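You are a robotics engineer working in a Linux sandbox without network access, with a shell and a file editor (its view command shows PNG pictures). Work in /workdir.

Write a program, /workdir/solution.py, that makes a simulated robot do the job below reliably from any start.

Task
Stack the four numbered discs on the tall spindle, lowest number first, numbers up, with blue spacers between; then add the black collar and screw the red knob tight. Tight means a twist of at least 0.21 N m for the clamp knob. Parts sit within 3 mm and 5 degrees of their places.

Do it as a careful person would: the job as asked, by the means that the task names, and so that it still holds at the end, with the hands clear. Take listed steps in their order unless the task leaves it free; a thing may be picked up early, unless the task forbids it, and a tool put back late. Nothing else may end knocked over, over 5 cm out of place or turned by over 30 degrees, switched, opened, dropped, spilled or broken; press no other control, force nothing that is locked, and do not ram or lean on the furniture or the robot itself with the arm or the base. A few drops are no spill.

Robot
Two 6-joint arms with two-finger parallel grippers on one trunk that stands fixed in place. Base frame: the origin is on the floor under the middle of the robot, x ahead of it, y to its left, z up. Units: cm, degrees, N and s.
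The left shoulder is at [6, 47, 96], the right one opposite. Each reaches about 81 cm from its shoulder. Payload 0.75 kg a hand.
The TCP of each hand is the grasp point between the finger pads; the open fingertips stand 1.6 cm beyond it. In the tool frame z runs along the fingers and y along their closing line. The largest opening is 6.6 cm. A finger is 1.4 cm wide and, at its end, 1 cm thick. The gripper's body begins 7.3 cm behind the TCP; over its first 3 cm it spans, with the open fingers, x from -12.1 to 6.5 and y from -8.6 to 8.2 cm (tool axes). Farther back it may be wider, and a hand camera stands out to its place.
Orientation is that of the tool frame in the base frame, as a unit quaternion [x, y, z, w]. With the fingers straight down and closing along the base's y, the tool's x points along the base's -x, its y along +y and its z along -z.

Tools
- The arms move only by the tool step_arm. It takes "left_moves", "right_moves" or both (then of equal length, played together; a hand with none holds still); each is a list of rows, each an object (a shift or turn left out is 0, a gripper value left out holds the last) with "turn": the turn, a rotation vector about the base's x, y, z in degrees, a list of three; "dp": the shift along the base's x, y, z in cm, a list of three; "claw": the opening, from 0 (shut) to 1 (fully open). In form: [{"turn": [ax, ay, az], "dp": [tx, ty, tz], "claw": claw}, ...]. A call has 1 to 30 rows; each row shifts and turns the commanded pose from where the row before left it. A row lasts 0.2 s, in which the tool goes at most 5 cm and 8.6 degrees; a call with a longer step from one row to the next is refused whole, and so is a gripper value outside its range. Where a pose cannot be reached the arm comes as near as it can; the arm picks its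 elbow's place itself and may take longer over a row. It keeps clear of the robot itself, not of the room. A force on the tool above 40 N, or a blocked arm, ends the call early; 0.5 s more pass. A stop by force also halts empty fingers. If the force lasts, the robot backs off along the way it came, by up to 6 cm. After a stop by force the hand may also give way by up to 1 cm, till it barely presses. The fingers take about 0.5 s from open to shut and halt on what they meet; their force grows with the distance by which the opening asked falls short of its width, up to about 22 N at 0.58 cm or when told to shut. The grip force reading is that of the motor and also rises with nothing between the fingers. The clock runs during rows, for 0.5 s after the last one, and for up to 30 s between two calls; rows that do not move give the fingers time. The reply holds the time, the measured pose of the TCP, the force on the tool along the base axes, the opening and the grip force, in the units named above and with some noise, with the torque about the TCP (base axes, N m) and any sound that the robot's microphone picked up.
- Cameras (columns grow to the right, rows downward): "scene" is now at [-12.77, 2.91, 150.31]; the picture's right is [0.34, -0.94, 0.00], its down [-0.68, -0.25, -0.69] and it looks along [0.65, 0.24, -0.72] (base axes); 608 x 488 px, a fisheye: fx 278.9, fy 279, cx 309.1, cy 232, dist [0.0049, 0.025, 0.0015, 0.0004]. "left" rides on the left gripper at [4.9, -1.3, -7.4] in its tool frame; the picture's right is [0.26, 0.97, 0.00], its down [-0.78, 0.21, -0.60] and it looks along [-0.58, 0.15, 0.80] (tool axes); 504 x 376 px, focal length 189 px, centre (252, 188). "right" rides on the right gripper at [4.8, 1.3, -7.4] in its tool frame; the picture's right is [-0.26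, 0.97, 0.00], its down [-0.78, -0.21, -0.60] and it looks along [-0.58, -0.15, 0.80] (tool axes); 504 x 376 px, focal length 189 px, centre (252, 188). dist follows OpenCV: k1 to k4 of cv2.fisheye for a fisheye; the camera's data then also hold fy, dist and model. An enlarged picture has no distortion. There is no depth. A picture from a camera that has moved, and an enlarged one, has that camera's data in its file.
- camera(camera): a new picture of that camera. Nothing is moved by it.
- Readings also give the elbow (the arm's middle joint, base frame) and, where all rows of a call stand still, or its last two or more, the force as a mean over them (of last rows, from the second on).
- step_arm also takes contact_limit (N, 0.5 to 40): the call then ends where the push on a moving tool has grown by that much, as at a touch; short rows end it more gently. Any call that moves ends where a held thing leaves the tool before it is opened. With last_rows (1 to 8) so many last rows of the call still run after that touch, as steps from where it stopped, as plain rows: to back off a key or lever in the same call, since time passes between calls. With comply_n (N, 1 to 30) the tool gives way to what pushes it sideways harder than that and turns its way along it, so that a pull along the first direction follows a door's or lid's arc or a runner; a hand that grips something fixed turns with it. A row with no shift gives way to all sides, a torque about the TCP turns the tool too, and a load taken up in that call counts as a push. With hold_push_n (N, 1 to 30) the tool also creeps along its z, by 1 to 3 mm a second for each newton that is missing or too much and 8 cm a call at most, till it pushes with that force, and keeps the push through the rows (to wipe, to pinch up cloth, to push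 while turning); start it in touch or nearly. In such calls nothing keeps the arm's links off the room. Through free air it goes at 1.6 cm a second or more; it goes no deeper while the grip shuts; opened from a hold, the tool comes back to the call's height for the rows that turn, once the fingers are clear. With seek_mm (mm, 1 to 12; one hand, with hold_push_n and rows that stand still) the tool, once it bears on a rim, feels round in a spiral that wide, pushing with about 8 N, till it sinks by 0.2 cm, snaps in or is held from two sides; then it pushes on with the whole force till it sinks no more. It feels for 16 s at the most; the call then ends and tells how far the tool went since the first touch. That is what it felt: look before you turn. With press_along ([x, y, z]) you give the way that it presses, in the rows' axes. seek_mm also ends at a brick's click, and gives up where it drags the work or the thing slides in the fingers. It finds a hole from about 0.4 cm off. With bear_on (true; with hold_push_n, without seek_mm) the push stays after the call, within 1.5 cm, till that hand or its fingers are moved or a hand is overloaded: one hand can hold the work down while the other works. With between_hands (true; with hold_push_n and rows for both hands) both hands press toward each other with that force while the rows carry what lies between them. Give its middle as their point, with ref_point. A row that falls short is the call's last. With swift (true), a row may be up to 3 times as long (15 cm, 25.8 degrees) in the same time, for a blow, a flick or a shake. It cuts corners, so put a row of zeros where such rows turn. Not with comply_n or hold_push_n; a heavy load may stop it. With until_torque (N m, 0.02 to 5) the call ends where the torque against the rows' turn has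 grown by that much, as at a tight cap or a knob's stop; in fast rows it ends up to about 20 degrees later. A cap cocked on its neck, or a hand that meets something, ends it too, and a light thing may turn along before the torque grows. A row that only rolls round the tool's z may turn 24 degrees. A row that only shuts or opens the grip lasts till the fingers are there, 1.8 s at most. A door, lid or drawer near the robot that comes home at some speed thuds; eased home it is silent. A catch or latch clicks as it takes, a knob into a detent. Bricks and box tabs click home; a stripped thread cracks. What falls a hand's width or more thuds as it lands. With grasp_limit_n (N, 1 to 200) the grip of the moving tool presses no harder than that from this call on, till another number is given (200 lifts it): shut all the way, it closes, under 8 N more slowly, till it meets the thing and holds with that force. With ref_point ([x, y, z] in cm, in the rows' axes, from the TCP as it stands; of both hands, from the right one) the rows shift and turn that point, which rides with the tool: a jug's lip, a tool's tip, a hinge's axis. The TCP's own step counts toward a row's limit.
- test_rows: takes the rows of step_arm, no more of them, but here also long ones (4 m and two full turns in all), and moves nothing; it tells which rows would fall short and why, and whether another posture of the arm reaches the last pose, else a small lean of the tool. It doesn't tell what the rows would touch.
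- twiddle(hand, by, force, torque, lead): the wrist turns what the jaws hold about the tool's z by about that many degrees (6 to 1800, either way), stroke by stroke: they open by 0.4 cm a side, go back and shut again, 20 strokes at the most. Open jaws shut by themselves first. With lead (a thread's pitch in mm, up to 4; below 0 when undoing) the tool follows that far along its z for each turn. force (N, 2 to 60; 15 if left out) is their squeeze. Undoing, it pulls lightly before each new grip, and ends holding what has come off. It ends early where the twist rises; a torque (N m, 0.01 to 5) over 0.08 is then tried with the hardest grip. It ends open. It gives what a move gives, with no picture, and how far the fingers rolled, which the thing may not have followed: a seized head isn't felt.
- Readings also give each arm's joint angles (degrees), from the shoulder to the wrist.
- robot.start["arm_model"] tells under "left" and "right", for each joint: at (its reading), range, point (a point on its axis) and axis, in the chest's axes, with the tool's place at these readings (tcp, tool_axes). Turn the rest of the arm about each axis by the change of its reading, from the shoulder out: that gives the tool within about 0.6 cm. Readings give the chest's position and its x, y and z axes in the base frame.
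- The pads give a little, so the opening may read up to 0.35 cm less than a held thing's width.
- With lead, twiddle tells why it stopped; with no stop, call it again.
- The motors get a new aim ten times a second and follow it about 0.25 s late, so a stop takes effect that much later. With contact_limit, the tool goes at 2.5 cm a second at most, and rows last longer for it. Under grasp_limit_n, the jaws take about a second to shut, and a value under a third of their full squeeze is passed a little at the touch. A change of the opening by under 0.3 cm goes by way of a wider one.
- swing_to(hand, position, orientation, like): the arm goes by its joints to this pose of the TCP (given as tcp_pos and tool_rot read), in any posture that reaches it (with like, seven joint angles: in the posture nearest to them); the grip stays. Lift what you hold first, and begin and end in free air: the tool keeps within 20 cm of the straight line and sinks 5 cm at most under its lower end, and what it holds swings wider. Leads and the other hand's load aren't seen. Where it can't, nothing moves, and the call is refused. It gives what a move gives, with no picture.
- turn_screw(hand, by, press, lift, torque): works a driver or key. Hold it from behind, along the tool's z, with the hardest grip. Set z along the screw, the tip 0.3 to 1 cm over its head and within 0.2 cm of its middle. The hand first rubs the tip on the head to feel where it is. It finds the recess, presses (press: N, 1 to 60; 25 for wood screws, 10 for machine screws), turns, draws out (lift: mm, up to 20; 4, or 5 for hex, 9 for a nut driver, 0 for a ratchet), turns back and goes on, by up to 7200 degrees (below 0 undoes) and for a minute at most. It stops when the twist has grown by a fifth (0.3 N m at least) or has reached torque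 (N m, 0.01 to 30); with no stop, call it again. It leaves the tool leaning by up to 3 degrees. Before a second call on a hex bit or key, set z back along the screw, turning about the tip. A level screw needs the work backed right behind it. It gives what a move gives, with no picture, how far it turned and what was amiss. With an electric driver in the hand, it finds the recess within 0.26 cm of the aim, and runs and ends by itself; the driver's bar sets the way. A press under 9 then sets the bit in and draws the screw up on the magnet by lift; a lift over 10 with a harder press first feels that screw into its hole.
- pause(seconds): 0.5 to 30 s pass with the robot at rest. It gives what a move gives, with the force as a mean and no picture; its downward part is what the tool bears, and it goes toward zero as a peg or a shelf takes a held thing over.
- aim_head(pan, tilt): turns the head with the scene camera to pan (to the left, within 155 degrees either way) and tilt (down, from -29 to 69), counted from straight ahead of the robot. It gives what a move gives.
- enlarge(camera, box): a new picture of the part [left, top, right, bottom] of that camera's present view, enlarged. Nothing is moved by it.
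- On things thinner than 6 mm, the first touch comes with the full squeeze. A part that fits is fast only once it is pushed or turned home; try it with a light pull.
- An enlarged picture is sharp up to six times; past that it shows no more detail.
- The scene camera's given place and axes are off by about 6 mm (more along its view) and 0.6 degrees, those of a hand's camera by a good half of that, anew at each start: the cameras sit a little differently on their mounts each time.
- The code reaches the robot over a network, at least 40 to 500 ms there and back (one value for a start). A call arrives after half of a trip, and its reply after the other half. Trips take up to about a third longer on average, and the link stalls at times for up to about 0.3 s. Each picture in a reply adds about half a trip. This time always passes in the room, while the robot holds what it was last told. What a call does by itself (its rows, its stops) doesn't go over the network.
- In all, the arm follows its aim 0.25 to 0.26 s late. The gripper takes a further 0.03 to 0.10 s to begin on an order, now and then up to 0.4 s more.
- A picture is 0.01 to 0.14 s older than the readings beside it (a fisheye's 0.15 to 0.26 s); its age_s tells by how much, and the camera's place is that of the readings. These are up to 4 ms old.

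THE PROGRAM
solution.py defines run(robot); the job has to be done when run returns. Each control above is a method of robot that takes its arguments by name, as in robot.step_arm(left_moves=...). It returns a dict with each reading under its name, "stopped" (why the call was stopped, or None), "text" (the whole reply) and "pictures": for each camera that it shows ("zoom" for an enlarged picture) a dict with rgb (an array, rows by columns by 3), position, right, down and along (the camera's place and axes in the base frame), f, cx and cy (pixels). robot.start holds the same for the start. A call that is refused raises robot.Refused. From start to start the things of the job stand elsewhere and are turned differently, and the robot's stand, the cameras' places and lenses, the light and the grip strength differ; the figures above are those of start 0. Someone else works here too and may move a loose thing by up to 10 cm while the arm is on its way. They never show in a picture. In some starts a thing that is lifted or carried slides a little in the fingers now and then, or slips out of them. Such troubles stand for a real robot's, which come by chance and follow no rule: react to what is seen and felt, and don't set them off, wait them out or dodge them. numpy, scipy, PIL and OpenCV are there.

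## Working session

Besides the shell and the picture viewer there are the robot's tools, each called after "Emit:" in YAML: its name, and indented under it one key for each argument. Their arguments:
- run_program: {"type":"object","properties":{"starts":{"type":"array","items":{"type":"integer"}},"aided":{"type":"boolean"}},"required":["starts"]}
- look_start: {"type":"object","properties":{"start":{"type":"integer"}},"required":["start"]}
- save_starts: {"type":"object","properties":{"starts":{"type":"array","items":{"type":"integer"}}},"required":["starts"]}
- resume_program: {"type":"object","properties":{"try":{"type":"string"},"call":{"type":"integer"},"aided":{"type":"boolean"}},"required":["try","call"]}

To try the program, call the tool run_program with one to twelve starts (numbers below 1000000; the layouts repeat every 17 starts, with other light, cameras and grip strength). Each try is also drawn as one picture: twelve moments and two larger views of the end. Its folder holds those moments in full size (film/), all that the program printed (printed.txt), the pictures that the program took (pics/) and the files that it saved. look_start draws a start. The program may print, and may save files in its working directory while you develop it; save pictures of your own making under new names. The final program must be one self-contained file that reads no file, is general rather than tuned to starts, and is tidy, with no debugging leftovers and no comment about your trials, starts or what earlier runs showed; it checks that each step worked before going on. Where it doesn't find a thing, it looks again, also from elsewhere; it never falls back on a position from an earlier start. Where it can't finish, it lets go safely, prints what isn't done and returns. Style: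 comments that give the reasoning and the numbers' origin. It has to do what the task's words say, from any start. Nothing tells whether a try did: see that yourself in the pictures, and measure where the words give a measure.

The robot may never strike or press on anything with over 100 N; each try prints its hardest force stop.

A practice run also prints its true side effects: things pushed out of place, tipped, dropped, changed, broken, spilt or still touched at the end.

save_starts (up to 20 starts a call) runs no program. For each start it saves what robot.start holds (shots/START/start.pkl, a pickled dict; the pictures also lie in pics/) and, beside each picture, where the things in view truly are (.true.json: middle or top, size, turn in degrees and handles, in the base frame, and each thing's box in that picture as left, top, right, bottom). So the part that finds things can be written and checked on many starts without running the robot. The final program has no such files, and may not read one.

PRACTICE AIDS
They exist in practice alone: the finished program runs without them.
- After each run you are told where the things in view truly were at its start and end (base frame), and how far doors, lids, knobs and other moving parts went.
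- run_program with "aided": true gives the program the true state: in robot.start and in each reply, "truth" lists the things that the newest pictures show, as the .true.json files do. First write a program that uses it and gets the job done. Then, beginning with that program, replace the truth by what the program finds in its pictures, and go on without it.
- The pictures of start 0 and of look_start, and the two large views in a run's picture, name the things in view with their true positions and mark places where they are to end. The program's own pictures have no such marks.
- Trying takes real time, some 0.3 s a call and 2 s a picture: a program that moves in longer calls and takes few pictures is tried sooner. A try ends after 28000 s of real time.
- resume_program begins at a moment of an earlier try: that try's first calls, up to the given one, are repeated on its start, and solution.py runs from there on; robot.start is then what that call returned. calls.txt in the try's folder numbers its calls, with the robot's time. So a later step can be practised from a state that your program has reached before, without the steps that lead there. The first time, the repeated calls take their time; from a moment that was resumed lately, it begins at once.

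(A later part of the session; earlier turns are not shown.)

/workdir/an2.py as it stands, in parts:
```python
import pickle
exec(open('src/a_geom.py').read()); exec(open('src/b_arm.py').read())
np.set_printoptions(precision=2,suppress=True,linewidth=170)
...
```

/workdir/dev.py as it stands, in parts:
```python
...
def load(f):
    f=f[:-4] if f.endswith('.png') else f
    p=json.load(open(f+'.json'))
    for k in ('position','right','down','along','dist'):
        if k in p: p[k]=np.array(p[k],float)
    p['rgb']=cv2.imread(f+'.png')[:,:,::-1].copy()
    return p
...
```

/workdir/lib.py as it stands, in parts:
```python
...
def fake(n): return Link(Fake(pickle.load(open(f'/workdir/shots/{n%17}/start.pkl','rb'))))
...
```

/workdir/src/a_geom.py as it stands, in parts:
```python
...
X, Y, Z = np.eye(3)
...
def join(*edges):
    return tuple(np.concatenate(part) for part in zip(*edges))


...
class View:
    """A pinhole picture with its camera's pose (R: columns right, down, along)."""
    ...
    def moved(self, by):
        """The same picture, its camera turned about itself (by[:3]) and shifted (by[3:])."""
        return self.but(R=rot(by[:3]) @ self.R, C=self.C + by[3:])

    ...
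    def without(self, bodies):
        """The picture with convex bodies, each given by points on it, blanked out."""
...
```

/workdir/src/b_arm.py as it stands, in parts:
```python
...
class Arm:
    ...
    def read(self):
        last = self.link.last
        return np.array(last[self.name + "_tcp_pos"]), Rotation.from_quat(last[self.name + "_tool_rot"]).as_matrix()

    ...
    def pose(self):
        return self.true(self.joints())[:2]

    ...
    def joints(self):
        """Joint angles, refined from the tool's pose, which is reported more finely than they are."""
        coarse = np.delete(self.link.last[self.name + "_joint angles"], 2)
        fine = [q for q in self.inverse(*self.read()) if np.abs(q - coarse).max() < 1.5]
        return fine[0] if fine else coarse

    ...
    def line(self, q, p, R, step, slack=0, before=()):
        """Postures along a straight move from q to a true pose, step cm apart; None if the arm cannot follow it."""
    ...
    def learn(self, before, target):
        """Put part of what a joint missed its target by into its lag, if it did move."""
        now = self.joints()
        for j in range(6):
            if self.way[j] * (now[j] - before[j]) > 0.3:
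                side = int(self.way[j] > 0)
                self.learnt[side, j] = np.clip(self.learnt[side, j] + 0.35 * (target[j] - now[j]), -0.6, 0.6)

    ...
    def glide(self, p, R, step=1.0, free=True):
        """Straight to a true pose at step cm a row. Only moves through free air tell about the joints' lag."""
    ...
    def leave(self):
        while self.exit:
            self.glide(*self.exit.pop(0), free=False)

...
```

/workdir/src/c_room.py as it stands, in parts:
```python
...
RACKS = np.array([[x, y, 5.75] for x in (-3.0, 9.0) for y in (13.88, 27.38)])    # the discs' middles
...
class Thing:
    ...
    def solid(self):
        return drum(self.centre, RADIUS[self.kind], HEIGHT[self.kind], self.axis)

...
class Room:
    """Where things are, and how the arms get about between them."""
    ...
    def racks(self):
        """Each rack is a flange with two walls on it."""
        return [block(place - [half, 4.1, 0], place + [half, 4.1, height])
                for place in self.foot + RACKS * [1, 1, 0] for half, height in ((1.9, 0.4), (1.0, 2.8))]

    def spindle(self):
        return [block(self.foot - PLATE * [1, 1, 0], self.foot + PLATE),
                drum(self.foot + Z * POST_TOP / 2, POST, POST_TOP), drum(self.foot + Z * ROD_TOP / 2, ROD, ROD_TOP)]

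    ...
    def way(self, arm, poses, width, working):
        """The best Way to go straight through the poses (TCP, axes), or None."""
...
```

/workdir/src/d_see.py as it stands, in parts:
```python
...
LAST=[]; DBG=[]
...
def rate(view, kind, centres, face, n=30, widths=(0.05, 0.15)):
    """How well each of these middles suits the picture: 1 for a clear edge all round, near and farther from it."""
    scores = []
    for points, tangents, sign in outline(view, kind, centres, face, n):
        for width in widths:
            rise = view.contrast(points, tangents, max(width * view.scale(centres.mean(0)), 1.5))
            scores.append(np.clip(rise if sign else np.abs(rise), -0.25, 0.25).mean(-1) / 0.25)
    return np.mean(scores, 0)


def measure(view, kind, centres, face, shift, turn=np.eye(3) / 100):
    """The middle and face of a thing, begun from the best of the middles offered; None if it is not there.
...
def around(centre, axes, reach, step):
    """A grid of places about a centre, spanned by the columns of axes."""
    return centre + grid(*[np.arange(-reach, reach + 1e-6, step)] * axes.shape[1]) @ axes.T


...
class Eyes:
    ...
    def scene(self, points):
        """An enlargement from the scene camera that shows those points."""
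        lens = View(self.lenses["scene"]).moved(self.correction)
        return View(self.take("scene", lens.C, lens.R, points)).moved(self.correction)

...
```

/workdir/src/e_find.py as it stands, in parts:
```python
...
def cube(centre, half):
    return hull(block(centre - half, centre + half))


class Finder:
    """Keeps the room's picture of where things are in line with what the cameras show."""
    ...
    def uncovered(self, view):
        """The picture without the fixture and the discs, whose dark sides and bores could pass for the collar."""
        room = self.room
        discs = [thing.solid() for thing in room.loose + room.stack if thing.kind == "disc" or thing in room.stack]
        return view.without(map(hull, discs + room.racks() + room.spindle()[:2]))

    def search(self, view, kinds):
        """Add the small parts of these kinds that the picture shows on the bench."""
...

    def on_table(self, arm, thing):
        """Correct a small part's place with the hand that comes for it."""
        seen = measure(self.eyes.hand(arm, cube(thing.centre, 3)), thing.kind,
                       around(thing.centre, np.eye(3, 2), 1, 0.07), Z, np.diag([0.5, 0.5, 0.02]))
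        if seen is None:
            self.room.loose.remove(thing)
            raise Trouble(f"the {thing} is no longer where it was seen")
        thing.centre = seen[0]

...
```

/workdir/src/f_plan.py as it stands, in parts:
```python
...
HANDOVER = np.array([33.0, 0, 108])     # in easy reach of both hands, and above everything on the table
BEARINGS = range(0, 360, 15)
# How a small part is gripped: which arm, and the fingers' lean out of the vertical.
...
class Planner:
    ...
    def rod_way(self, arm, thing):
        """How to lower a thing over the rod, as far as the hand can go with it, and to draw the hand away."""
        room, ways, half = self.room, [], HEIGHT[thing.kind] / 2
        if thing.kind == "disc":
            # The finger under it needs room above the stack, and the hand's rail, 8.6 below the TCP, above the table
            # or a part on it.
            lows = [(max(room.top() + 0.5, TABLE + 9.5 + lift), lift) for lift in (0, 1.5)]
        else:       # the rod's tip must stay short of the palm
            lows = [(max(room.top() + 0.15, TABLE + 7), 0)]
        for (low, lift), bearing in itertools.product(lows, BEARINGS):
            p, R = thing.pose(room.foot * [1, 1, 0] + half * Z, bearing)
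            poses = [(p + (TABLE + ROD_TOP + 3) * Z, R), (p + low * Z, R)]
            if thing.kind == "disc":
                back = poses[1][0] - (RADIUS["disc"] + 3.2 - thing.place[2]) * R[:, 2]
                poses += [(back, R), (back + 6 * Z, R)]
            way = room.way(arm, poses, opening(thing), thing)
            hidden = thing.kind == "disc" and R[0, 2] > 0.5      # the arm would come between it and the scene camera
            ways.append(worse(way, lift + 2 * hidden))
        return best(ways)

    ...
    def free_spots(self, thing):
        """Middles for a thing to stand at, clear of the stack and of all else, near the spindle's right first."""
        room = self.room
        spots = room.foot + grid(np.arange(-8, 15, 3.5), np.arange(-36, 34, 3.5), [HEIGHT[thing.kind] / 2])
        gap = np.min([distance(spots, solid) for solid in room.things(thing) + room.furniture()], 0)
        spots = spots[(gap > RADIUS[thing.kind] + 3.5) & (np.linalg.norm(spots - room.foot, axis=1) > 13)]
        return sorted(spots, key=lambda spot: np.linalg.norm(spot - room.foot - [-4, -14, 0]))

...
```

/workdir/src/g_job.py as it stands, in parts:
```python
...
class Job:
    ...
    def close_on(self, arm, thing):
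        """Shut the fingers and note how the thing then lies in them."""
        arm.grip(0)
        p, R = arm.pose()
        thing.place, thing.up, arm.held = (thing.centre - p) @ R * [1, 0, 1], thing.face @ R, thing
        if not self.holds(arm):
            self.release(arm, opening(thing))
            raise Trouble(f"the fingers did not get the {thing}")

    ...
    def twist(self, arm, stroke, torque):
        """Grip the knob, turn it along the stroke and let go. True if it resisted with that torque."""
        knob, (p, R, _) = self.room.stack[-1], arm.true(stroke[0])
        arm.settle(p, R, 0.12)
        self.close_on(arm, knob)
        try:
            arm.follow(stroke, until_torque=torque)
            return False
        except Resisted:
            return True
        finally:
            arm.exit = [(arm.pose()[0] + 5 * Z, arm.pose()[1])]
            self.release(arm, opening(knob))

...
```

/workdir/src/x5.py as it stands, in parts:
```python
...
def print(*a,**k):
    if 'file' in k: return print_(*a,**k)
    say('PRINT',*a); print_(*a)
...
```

```bash
cd /workdir && grep -c REFUSED runs/023_*/log.txt | tr '\n' ' '; for n in 61 71; do awk '/REFUSED/{c++; next} {if(c){print prev; print c" refused"; print $0; c=0}; prev=$0}' runs/023_start$n/log.txt | cut -c1-200; done; grep -h " rod right disc" runs/023_*/log.txt | sed 's/np.float64//; s/array//' | awk '{$1="";$2="";$3="";$4=""; print}' | cut -c1-9,25-100 | sort | awk '{printf "%s%s",$0,(NR%2?"  |":"\n")}'
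```

```text
runs/023_start60/log.txt:0 runs/023_start61/log.txt:24 runs/023_start62/log.txt:0 runs/023_start63/log.txt:0 runs/023_start64/log.txt:0 runs/023_start65/log.txt:0 runs/023_start66/log.txt:0 runs/023_start67/log.txt:0 runs/023_start68/log.txt:0 runs/023_start71/log.txt:15 runs/023_start72/log.txt:0 runs/023_start73/log.txt:0 200/134 rod right disc 22 (np.float64(1.9609122220800834), array([ 42.86,  12.8 , 134.2 , -20.92, -59.13, 100.54]))
10 refused
211/149   measure disc [ 0.89 49.   20.   60.  ] [37.61 -5.42 96.72] vs guess [ 0.02 -0.22  0.  ] err [-0.29  0.58  0.12]
289/210 rod right disc 23 (np.float64(2.115781542349782), array([ 43.32,  13.36, 133.87, -20.55, -59.72, 100.79]))
14 refused
302/229   measure disc [ 0.9 53.  20.  60. ] [37.3  -4.73 96.89] vs guess [-0.24  0.07 -0.01] err [-0.4   0.57  0.09]
138/79 rod right disc 21 (np.float64(2.2667884836138072), array([  68.15,   33.16,   95.54,  -81.52,   95.78, -139.2 ]))
14 refused
152/98   measure disc [ 0.85 50.   20.   60.  ] [ 42.93 -15.91  96.78] vs guess [ 0.23  0.15 -0.  ] err [-0.07 -0.41 -0.02]
251/167 rod right disc 22 (np.float64(0.41485891639732064), array([ 18.33,  12.11, 135.43, 135.69,  68.87, -64.04]))
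1 refused
257/172   measure disc [ 0.89 54.   20.   60.  ] [ 42.84 -15.86  96.72] vs guess [-0.12  0.28 -0.01] err [-0.06 -0.46  0.02]
    21 ((004), ([ 30.47, 33.18, 96.71, 107.99, 69.13, -42.11]))  |    21 ((072), ([ 68.15, 33.16, 95.54, -81.52, 95.78, -139.2 ]))
    21 ((289), ([ 14.71, 37.04, 89.74, 77.69, 106.58, -35.57]))  |    21 ((34), ([ 4.92, 20.17, 121.34, 81.65, 98.07, -48.12]))
    21 ((363), ([ 29.76, 43.92, 75.96, 80.95, 104.26, -29.34]))  |    21 ((51), ([ 22.53, 49.3 , 65.21, 78.28, 113.45, -29.94]))
    21 ((52), ([ 14.79, 37.63, 87.98, 99.65, 82.43, -32.46]))  |    21 ((625), ([ 10.14, 28.46, 105.8 , 70.05, 107.93, -44.12]))
    21 ((672), ([ 11.4 , 38.59, 85.94, 93.33, 84.98, -32.19]))  |    21 ((74), ([ 13.97, 36.8 , 90.01, 77.74, 106.34, -39.35]))
    21 ((752), ([ 26.22, 54.07, 55.86, 84.84, 109.8 , -22.94]))  |    21 ((916), ([ 6.48, 41.96, 79.59, 77.26, 110.95, -33.87]))
    22 ((2064), ([ 18.33, 12.11, 135.43, 135.69, 68.87, -64.04]))  |    22 ((234), ([ 30.57, 32.82, 97.25, 107.89, 69.13, -42.14]))
    22 ((32), ([ 28.06, 33.85, 94.98, 86.7 , 91.88, -37.5 ]))  |    22 ((38), ([ 14.28, 37.53, 88.34, 77.23, 106.9 , -34.97]))
    22 ((408), ([ 10.06, 43.5 , 76.7 , 85. , 98.89, -27.85]))  |    22 ((45), ([ 5.24, 19.91, 121.77, 81.75, 97.9 , -48.15]))
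    22 ((617), ([ 6.54, 42.03, 79.17, 76.9 , 111.18, -33.37]))  |    22 ((69), ([ 13.97, 36.62, 90.04, 77.59, 106.06, -39.54]))
    22 ((711), ([ 14.71, 35.03, 93.11, 100.04, 82.93, -34.88]))  |    22 ((8), ([ 19.98, 38.83, 85.38, 81.85, 100.76, -38.4 ]))
    22 ((834), ([ 42.86, 12.8 , 134.2 , -20.92, -59.13, 100.54]))  |    22 ((91), ([ 9.98, 28.56, 105.43, 69.98, 107.92, -44.1 ]))
    23 ((), ([ 27.8 , 42.74, 78.08, 94.73, 81.47, -30.21]))  |    23 ((127), ([ 9.92, 33.36, 95.83, 92.62, 86.46, -36.72]))
    23 ((213), ([ 29.95, 43.72, 76.18, 80.93, 103.9 , -29.58]))  |    23 ((24), ([ 14.15, 36.85, 89.57, 77.82, 105.88, -39.37]))
    23 ((29), ([ 22.41, 49.38, 64.87, 78.21, 113.39, -29.99]))  |    23 ((375), ([ 5.24, 20.16, 121.27, 81.83, 97.87, -48.01]))
    23 ((51), ([ 10.21, 9.67, 139.76, 124.73, 70.6 , -64.03]))  |    23 ((52), ([ 9.97, 28.45, 105.98, 70.24, 107.86, -44.53]))
    23 ((585), ([ 18.19, 11.84, 136.15, -44.26, -66.57, 115.72]))  |    23 ((82), ([ 43.32, 13.36, 133.87, -20.55, -59.72, 100.79]))
    23 ((88), ([ 14.4 , 37.39, 88.64, 77.26, 106.83, -35.04]))  |    24 ((07), ([ 6.42, 41.5 , 80.54, 77.07, 110.92, -34.35]))
    24 ((134), ([ 28.28, 33.47, 96.24, 87.22, 91.93, -38.16]))  |    24 ((27), ([ 20.16, 38.41, 86.67, 82.21, 100.75, -38.98]))
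    24 ((36), ([ 8.22, 27.93, 106.65, 73.73, 107.44, -43.04]))  |    24 ((627), ([ 9.94, 28.16, 106.2 , 69.95, 107.75, -44.59]))
    24 ((68), ([ 24.63, 31.71, 99.43, 96.76, 84.54, -42.83]))  |    24 ((786), ([ 14.2 , 37.07, 89.4 , 78.03, 106.02, -39.19]))
    24 ((94), ([ 14.45, 36.93, 89.79, 77.39, 106.72, -35.65]))  |    24 ((95), ([ 10.02, 33.18, 96.53, 93.02, 86.59, -37.16]))
    24 ((993), ([ 28.12, 42.55, 78.35, 94.7 , 81.32, -30.11]))  |
```

```bash
cd /workdir && python3 - <<'E'
def sub(f,*pairs):
    s=open(f).read()
    for a,b in zip(pairs[::2],pairs[1::2]):
        assert s.count(a)==1,(f,a,s.count(a)); s=s.replace(a,b)
    open(f,'w').write(s)
open('sub.py','w').write('''def sub(f,*pairs):
    f='/workdir/src/'+f; s=open(f).read()
    for a,b in zip(pairs[::2],pairs[1::2]):
        assert s.count(a)==1,(f,a,s.count(a)); s=s.replace(a,b)
    open(f,'w').write(s)
def cut(f,a,b,new):
    f='/workdir/src/'+f; s=open(f).read(); assert s.count(a)==1,(f,a,s.count(a)); i=s.index(a); j=s.index(b,i) if b else len(s)
    open(f,'w').write(s[:i]+new+s[j:])
''')
from sub import *
sub('d_see.py','''-0.25, 0.25).mean(-1) / 0.25)
    return np.mean(scores, 0)''','''-0.25, 0.25) / 0.25)
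    return np.concatenate(scores, -1).mean(-1)''')
sub('e_find.py','room.spindle()[:2]))','room.spindle()))',
'''    def on_table(self, arm, thing):''','''    def in_rack(self, disc, place):
        """Whether the disc stands in the rack at that place; if so, how far it has rolled along the slot is noted."""
        room = self.room
        nearer = [thing.solid() for thing in room.loose + room.stack if thing is not disc and thing.centre[0] < place[0] - 1]
        view = self.eyes.scene(cube(place, 8)).without(map(hull, nearer + room.racks()))
        seen = measure(view, "disc", around(place, Y[:, None], 3, 0.1), -X, np.diag([0.02, 0.5, 0.05]))
        if seen:
            disc.centre, disc.axis, disc.face = np.array([place[0], seen[0][1], place[2]]), 0, -X
        return seen is not None

    def on_table(self, arm, thing):''')
sub('b_arm.py','''target by into its lag, if it did move."""''','''target by into its lag, unless it had next to nothing to do."""''',
"if self.way[j] * (now[j] - before[j]) > 0.3:","if self.way[j] * (target[j] - before[j]) > 0.15:",
"(target[j] - now[j]), -0.6, 0.6)","(target[j] - now[j]), -1, 1)",
'''        while self.exit:
            self.glide(*self.exit.pop(0), free=False)''','''        """Back into free air, as far along the way as the arm reaches."""
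        while self.exit:
            (p, R), start = self.exit.pop(0), self.pose()[0]
            for share in (1, 0.7, 0.4):
                if self.line(self.joints(), start + share * (p - start), R, 1.0, slack=4):
                    self.glide(start + share * (p - start), R, free=False)
                    break''')
sub('f_plan.py','range(0, 360, 15)','range(0, 360, 10)',"for lift in (0, 1.5)]","for lift in (0, 1.5, 2.5)]",
"R[0, 2] > 0.5  ","R[0, 2] > 0.3  ","lift + 2 * hidden","0.5 * lift + 2.5 * hidden",
'''clear of the stack and of all else, near the spindle's right first."""''','''clear of all else and beyond the hand that brings a disc; the right first."""''',
"axis=1) > 13)]","axis=1) > 21)]","spot - room.foot - [-4, -14, 0]","spot - room.foot - [0, -24, 0]")
sub('g_job.py','''            arm.exit = [(arm.pose()[0] + 5 * Z, arm.pose()[1])]
''','''            p, R = arm.pose()
            arm.exit = [(p - 5 * R[:, 2], R)]
''')
E
cat > p11.py <<'E'
exec(open('lib.py').read())
import re
def pic(path):
    d=json.load(open(path+'.json')); d['rgb']=cv2.imread(path+'.png')[:,:,::-1]; return d
ims=[]
for d in sorted(glob.glob('runs/023_*')):
    L=open(d+'/log.txt').read(); n=int(d.split('start')[1]); foot,corr=[np.array(x.split(),float) for x in re.search(r'foot \[(.*?)\] \[(.*?)\]',L).groups()]
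    calls=[l.split()[-1] for l in open(d+'/calls.txt') if l.split()[-1] in('camera','enlarge')]
    nums=[int(l.split()[0]) for l in open(d+'/calls.txt') if l.split()[-1] in('camera','enlarge')]
    files=sorted(glob.glob(d+'/pics/*.png'))[3:]; out=[]
    room=Room(fake(n)); F=Finder(room); room.foot=foot; discs=[Thing('disc',foot+RACKS[i],0) for i in(2,1,0,3)]
    for k,m in enumerate(re.finditer(r'\d+/(\d+) plan \w+ disc',L)):
        if k>3: break
        f=[f for f in files if int(f.split('/')[-1][:3])<=int(m.group(1))+1][-1]; v=View(pic(f[:-4])).moved(corr); F.eyes.scene=lambda p:v
        room.loose=discs[k:]; s=''
        for j,disc in enumerate(discs):
            place=foot+RACKS[(2,1,0,3)[j]]; ok=F.in_rack(disc,place)
            if j>=k: s+=f' {disc.centre[1]-place[1]:.1f}:{LAST[0]:.2f}/{LAST[1] if LAST[1:] else 0}'+('' if ok else '!!')
            elif ok or LAST[0]>.3: s+=f' ABSENT{LAST[0]:.2f}/{LAST[1] if LAST[1:] else 0}'+('!!' if ok else '')
            disc.centre=place
        out.append(s)
    print(n,' |'.join(out))
E
python3 p11.py; python3 p10.py
```

```text
60  0.0:0.19/0!! -0.9:0.35/23 0.0:0.31/0!! 0.0:0.23/0!! | 0.0:0.00/0!! 0.0:0.00/0!! 0.0:0.00/0!! | 0.0:0.34/38 -0.0:0.41/35 | 0.0:0.00/0!!
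61  0.0:0.26/0!! 0.0:0.12/0!! 0.0:0.13/0!! 0.0:0.29/0!! | 0.0:0.00/0!! 0.0:0.00/0!! 0.0:0.00/0!! | 0.0:0.00/0!! 0.0:0.00/0!! | 0.0:0.00/0!!
62  0.0:0.00/0!! 0.0:0.00/0!! 0.0:0.00/0!! 0.0:0.00/0!! | 0.0:0.00/0!! 0.0:0.00/0!! 0.0:0.00/0!! | 0.0:0.30/0!! 0.0:0.31/0!! | 0.0:0.00/0!!
63  0.0:0.26/0!! 0.0:0.17/0!! 0.0:0.27/0!! 0.0:0.27/0!! | 0.0:0.00/0!! 0.0:0.00/0!! 0.0:0.00/0!! | 0.0:0.00/0!! 0.0:0.00/0!! | 0.0:0.00/0!!
64  -1.1:0.34/20 0.0:0.20/0!! 0.0:0.20/0!! 0.0:0.27/0!! | 0.0:0.00/0!! 0.0:0.00/0!! 0.0:0.00/0!! | 0.0:0.21/0!! 0.0:0.26/0!!
65  0.0:0.21/0!! 0.0:0.15/0!! 0.0:0.17/0!! 0.0:0.37/14!! | 0.0:0.00/0!! 0.0:0.00/0!! 0.0:0.00/0!! | 0.0:0.00/0!! 0.0:0.00/0!! | 0.0:0.00/0!!
66  0.0:0.31/0!! 0.0:0.20/0!! 0.0:0.20/0!! 0.0:0.25/0!! | 0.0:0.00/0!! 0.0:0.00/0!! 0.0:0.00/0!! | 0.0:0.30/0!! 0.0:0.29/0!! | 0.0:0.00/0!!
67  0.2:0.34/22 0.0:0.28/0!! 0.0:0.26/0!! 0.0:0.29/0!! | 0.0:0.00/0!! 0.0:0.00/0!! 0.0:0.00/0!! | -0.0:0.44/40 0.0:0.33/13!! | 0.0:0.00/0!!
68  0.0:0.20/0!! 0.0:0.22/0!! 0.0:0.07/0!! 0.0:0.35/9!! | 0.0:0.00/0!! 0.0:0.00/0!! 0.0:0.00/0!! | 0.0:0.00/0!! 0.0:0.00/0!! | 0.0:0.00/0!!
71  0.0:0.00/0!! 0.0:0.00/0!! 0.0:0.07/0!! 0.0:0.00/0!! | 0.0:0.00/0!! 0.0:0.00/0!! 0.0:0.00/0!! | 0.0:0.25/0!! 0.0:0.29/0!!
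72  0.0:0.01/0!! 0.0:0.00/0!! 0.0:0.00/0!! 0.0:0.00/0!! | 0.0:0.00/0!! 0.0:0.00/0!! 0.0:0.00/0!! | 0.0:0.20/0!! 0.0:0.00/0!! | 0.0:0.00/0!!
73  0.0:0.33/0!! 0.0:0.16/0!! 0.0:0.25/0!! 0.0:0.22/0!! | 0.0:0.00/0!! 0.0:0.00/0!! 0.0:0.00/0!! | 0.0:0.00/0!! 0.0:0.00/0!! | 0.0:0.00/0!!
('collar', 'hand-held', True) 13 acc 13 score [0.56 0.62 0.62] hits [47. 47. 48.] err [0.12 0.12 0.14]
('collar', 'hand-table', True) 46 acc 46 score [0.37 0.47 0.49] hits [35. 36. 38.] err [0.1  0.13 0.13]
('collar', 'scene-stack', False) 18 acc 0 score [0.17 0.17 0.18] hits [0. 0. 0.] err []
('collar', 'scene-stack', True) 12 acc 12 score [0.59 0.62 0.64] hits [46. 47. 49.] err [0.12 0.16 0.17]
('disc', 'scene-held', True) 60 acc 60 score [0.75 0.76 0.76] hits [39. 41. 42.] err [0.18 0.19 0.21]
('disc', 'scene-stack', False) 8 acc 0 score [0.27 0.27 0.28] hits [0. 0. 0.] err []
('disc', 'scene-stack', True) 56 acc 56 score [0.62 0.64 0.64] hits [44. 44. 46.] err [0.18 0.19 0.22]
('knob', 'hand-held', True) 17 acc 17 score [0.83 0.86 0.87] hits [44. 44. 44.] err [0.11 0.15 0.15]
('knob', 'hand-table', True) 42 acc 42 score [0.91 0.91 0.93] hits [31. 34. 35.] err [0.12 0.13 0.14]
('knob', 'scene-stack', False) 12 acc 0 score [0.01 0.01 0.01] hits [0. 0. 0.] err []
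('knob', 'scene-stack', True) 12 acc 12 score [0.75 0.79 0.82] hits [34. 34. 37.] err [0.1  0.12 0.14]
('spacer', 'hand-held', True) 57 acc 57 score [0.73 0.74 0.77] hits [45. 47. 47.] err [0.14 0.16 0.18]
('spacer', 'hand-table', False) 1 acc 0 score [0.02] hits [0.] err []
('spacer', 'hand-table', True) 130 acc 130 score [0.55 0.57 0.64] hits [36. 36. 36.] err [0.13 0.14 0.14]
('spacer', 'scene-stack', False) 44 acc 0 score [0.02 0.03 0.04] hits [0. 0. 0.] err []
('spacer', 'scene-stack', True) 43 acc 43 score [0.62 0.63 0.64] hits [37. 38. 40.] err [0.17 0.19 0.2 ]
0
```

```bash
cd /workdir && ls && wc -l src/*.py
```

```text
__pycache__
an1.pkl
an1.py
an2.py
an3.pkl
an3.py
an4.pkl
an4.py
an4b.pkl
an5.py
an6.py
base_exp.py
build.sh
cal0.py
dev.py
kin.py
lib.py
loc.py
mont.py
o1.txt
o2.txt
p1.py
p10.py
p11.py
p2.py
p3.py
p4.py
p5.py
p6.py
p7.py
p8.py
p9.py
pics
proto_009.py
resume.sh
runs
shots
solution.py
src
src_proto
start0
steps.py
sub.py
summ.py
t.py
t2.out
t2.py
tab.py
v1.py
  198 src/a_geom.py
  245 src/b_arm.py
  209 src/c_room.py
  247 src/d_see.py
  171 src/e_find.py
  158 src/f_plan.py
  322 src/g_job.py
   31 src/x0.py
   34 src/x3.py
   12 src/x4.py
   46 src/x5.py
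    9 src/x6.py
   15 src/x7.py
 1697 total
```

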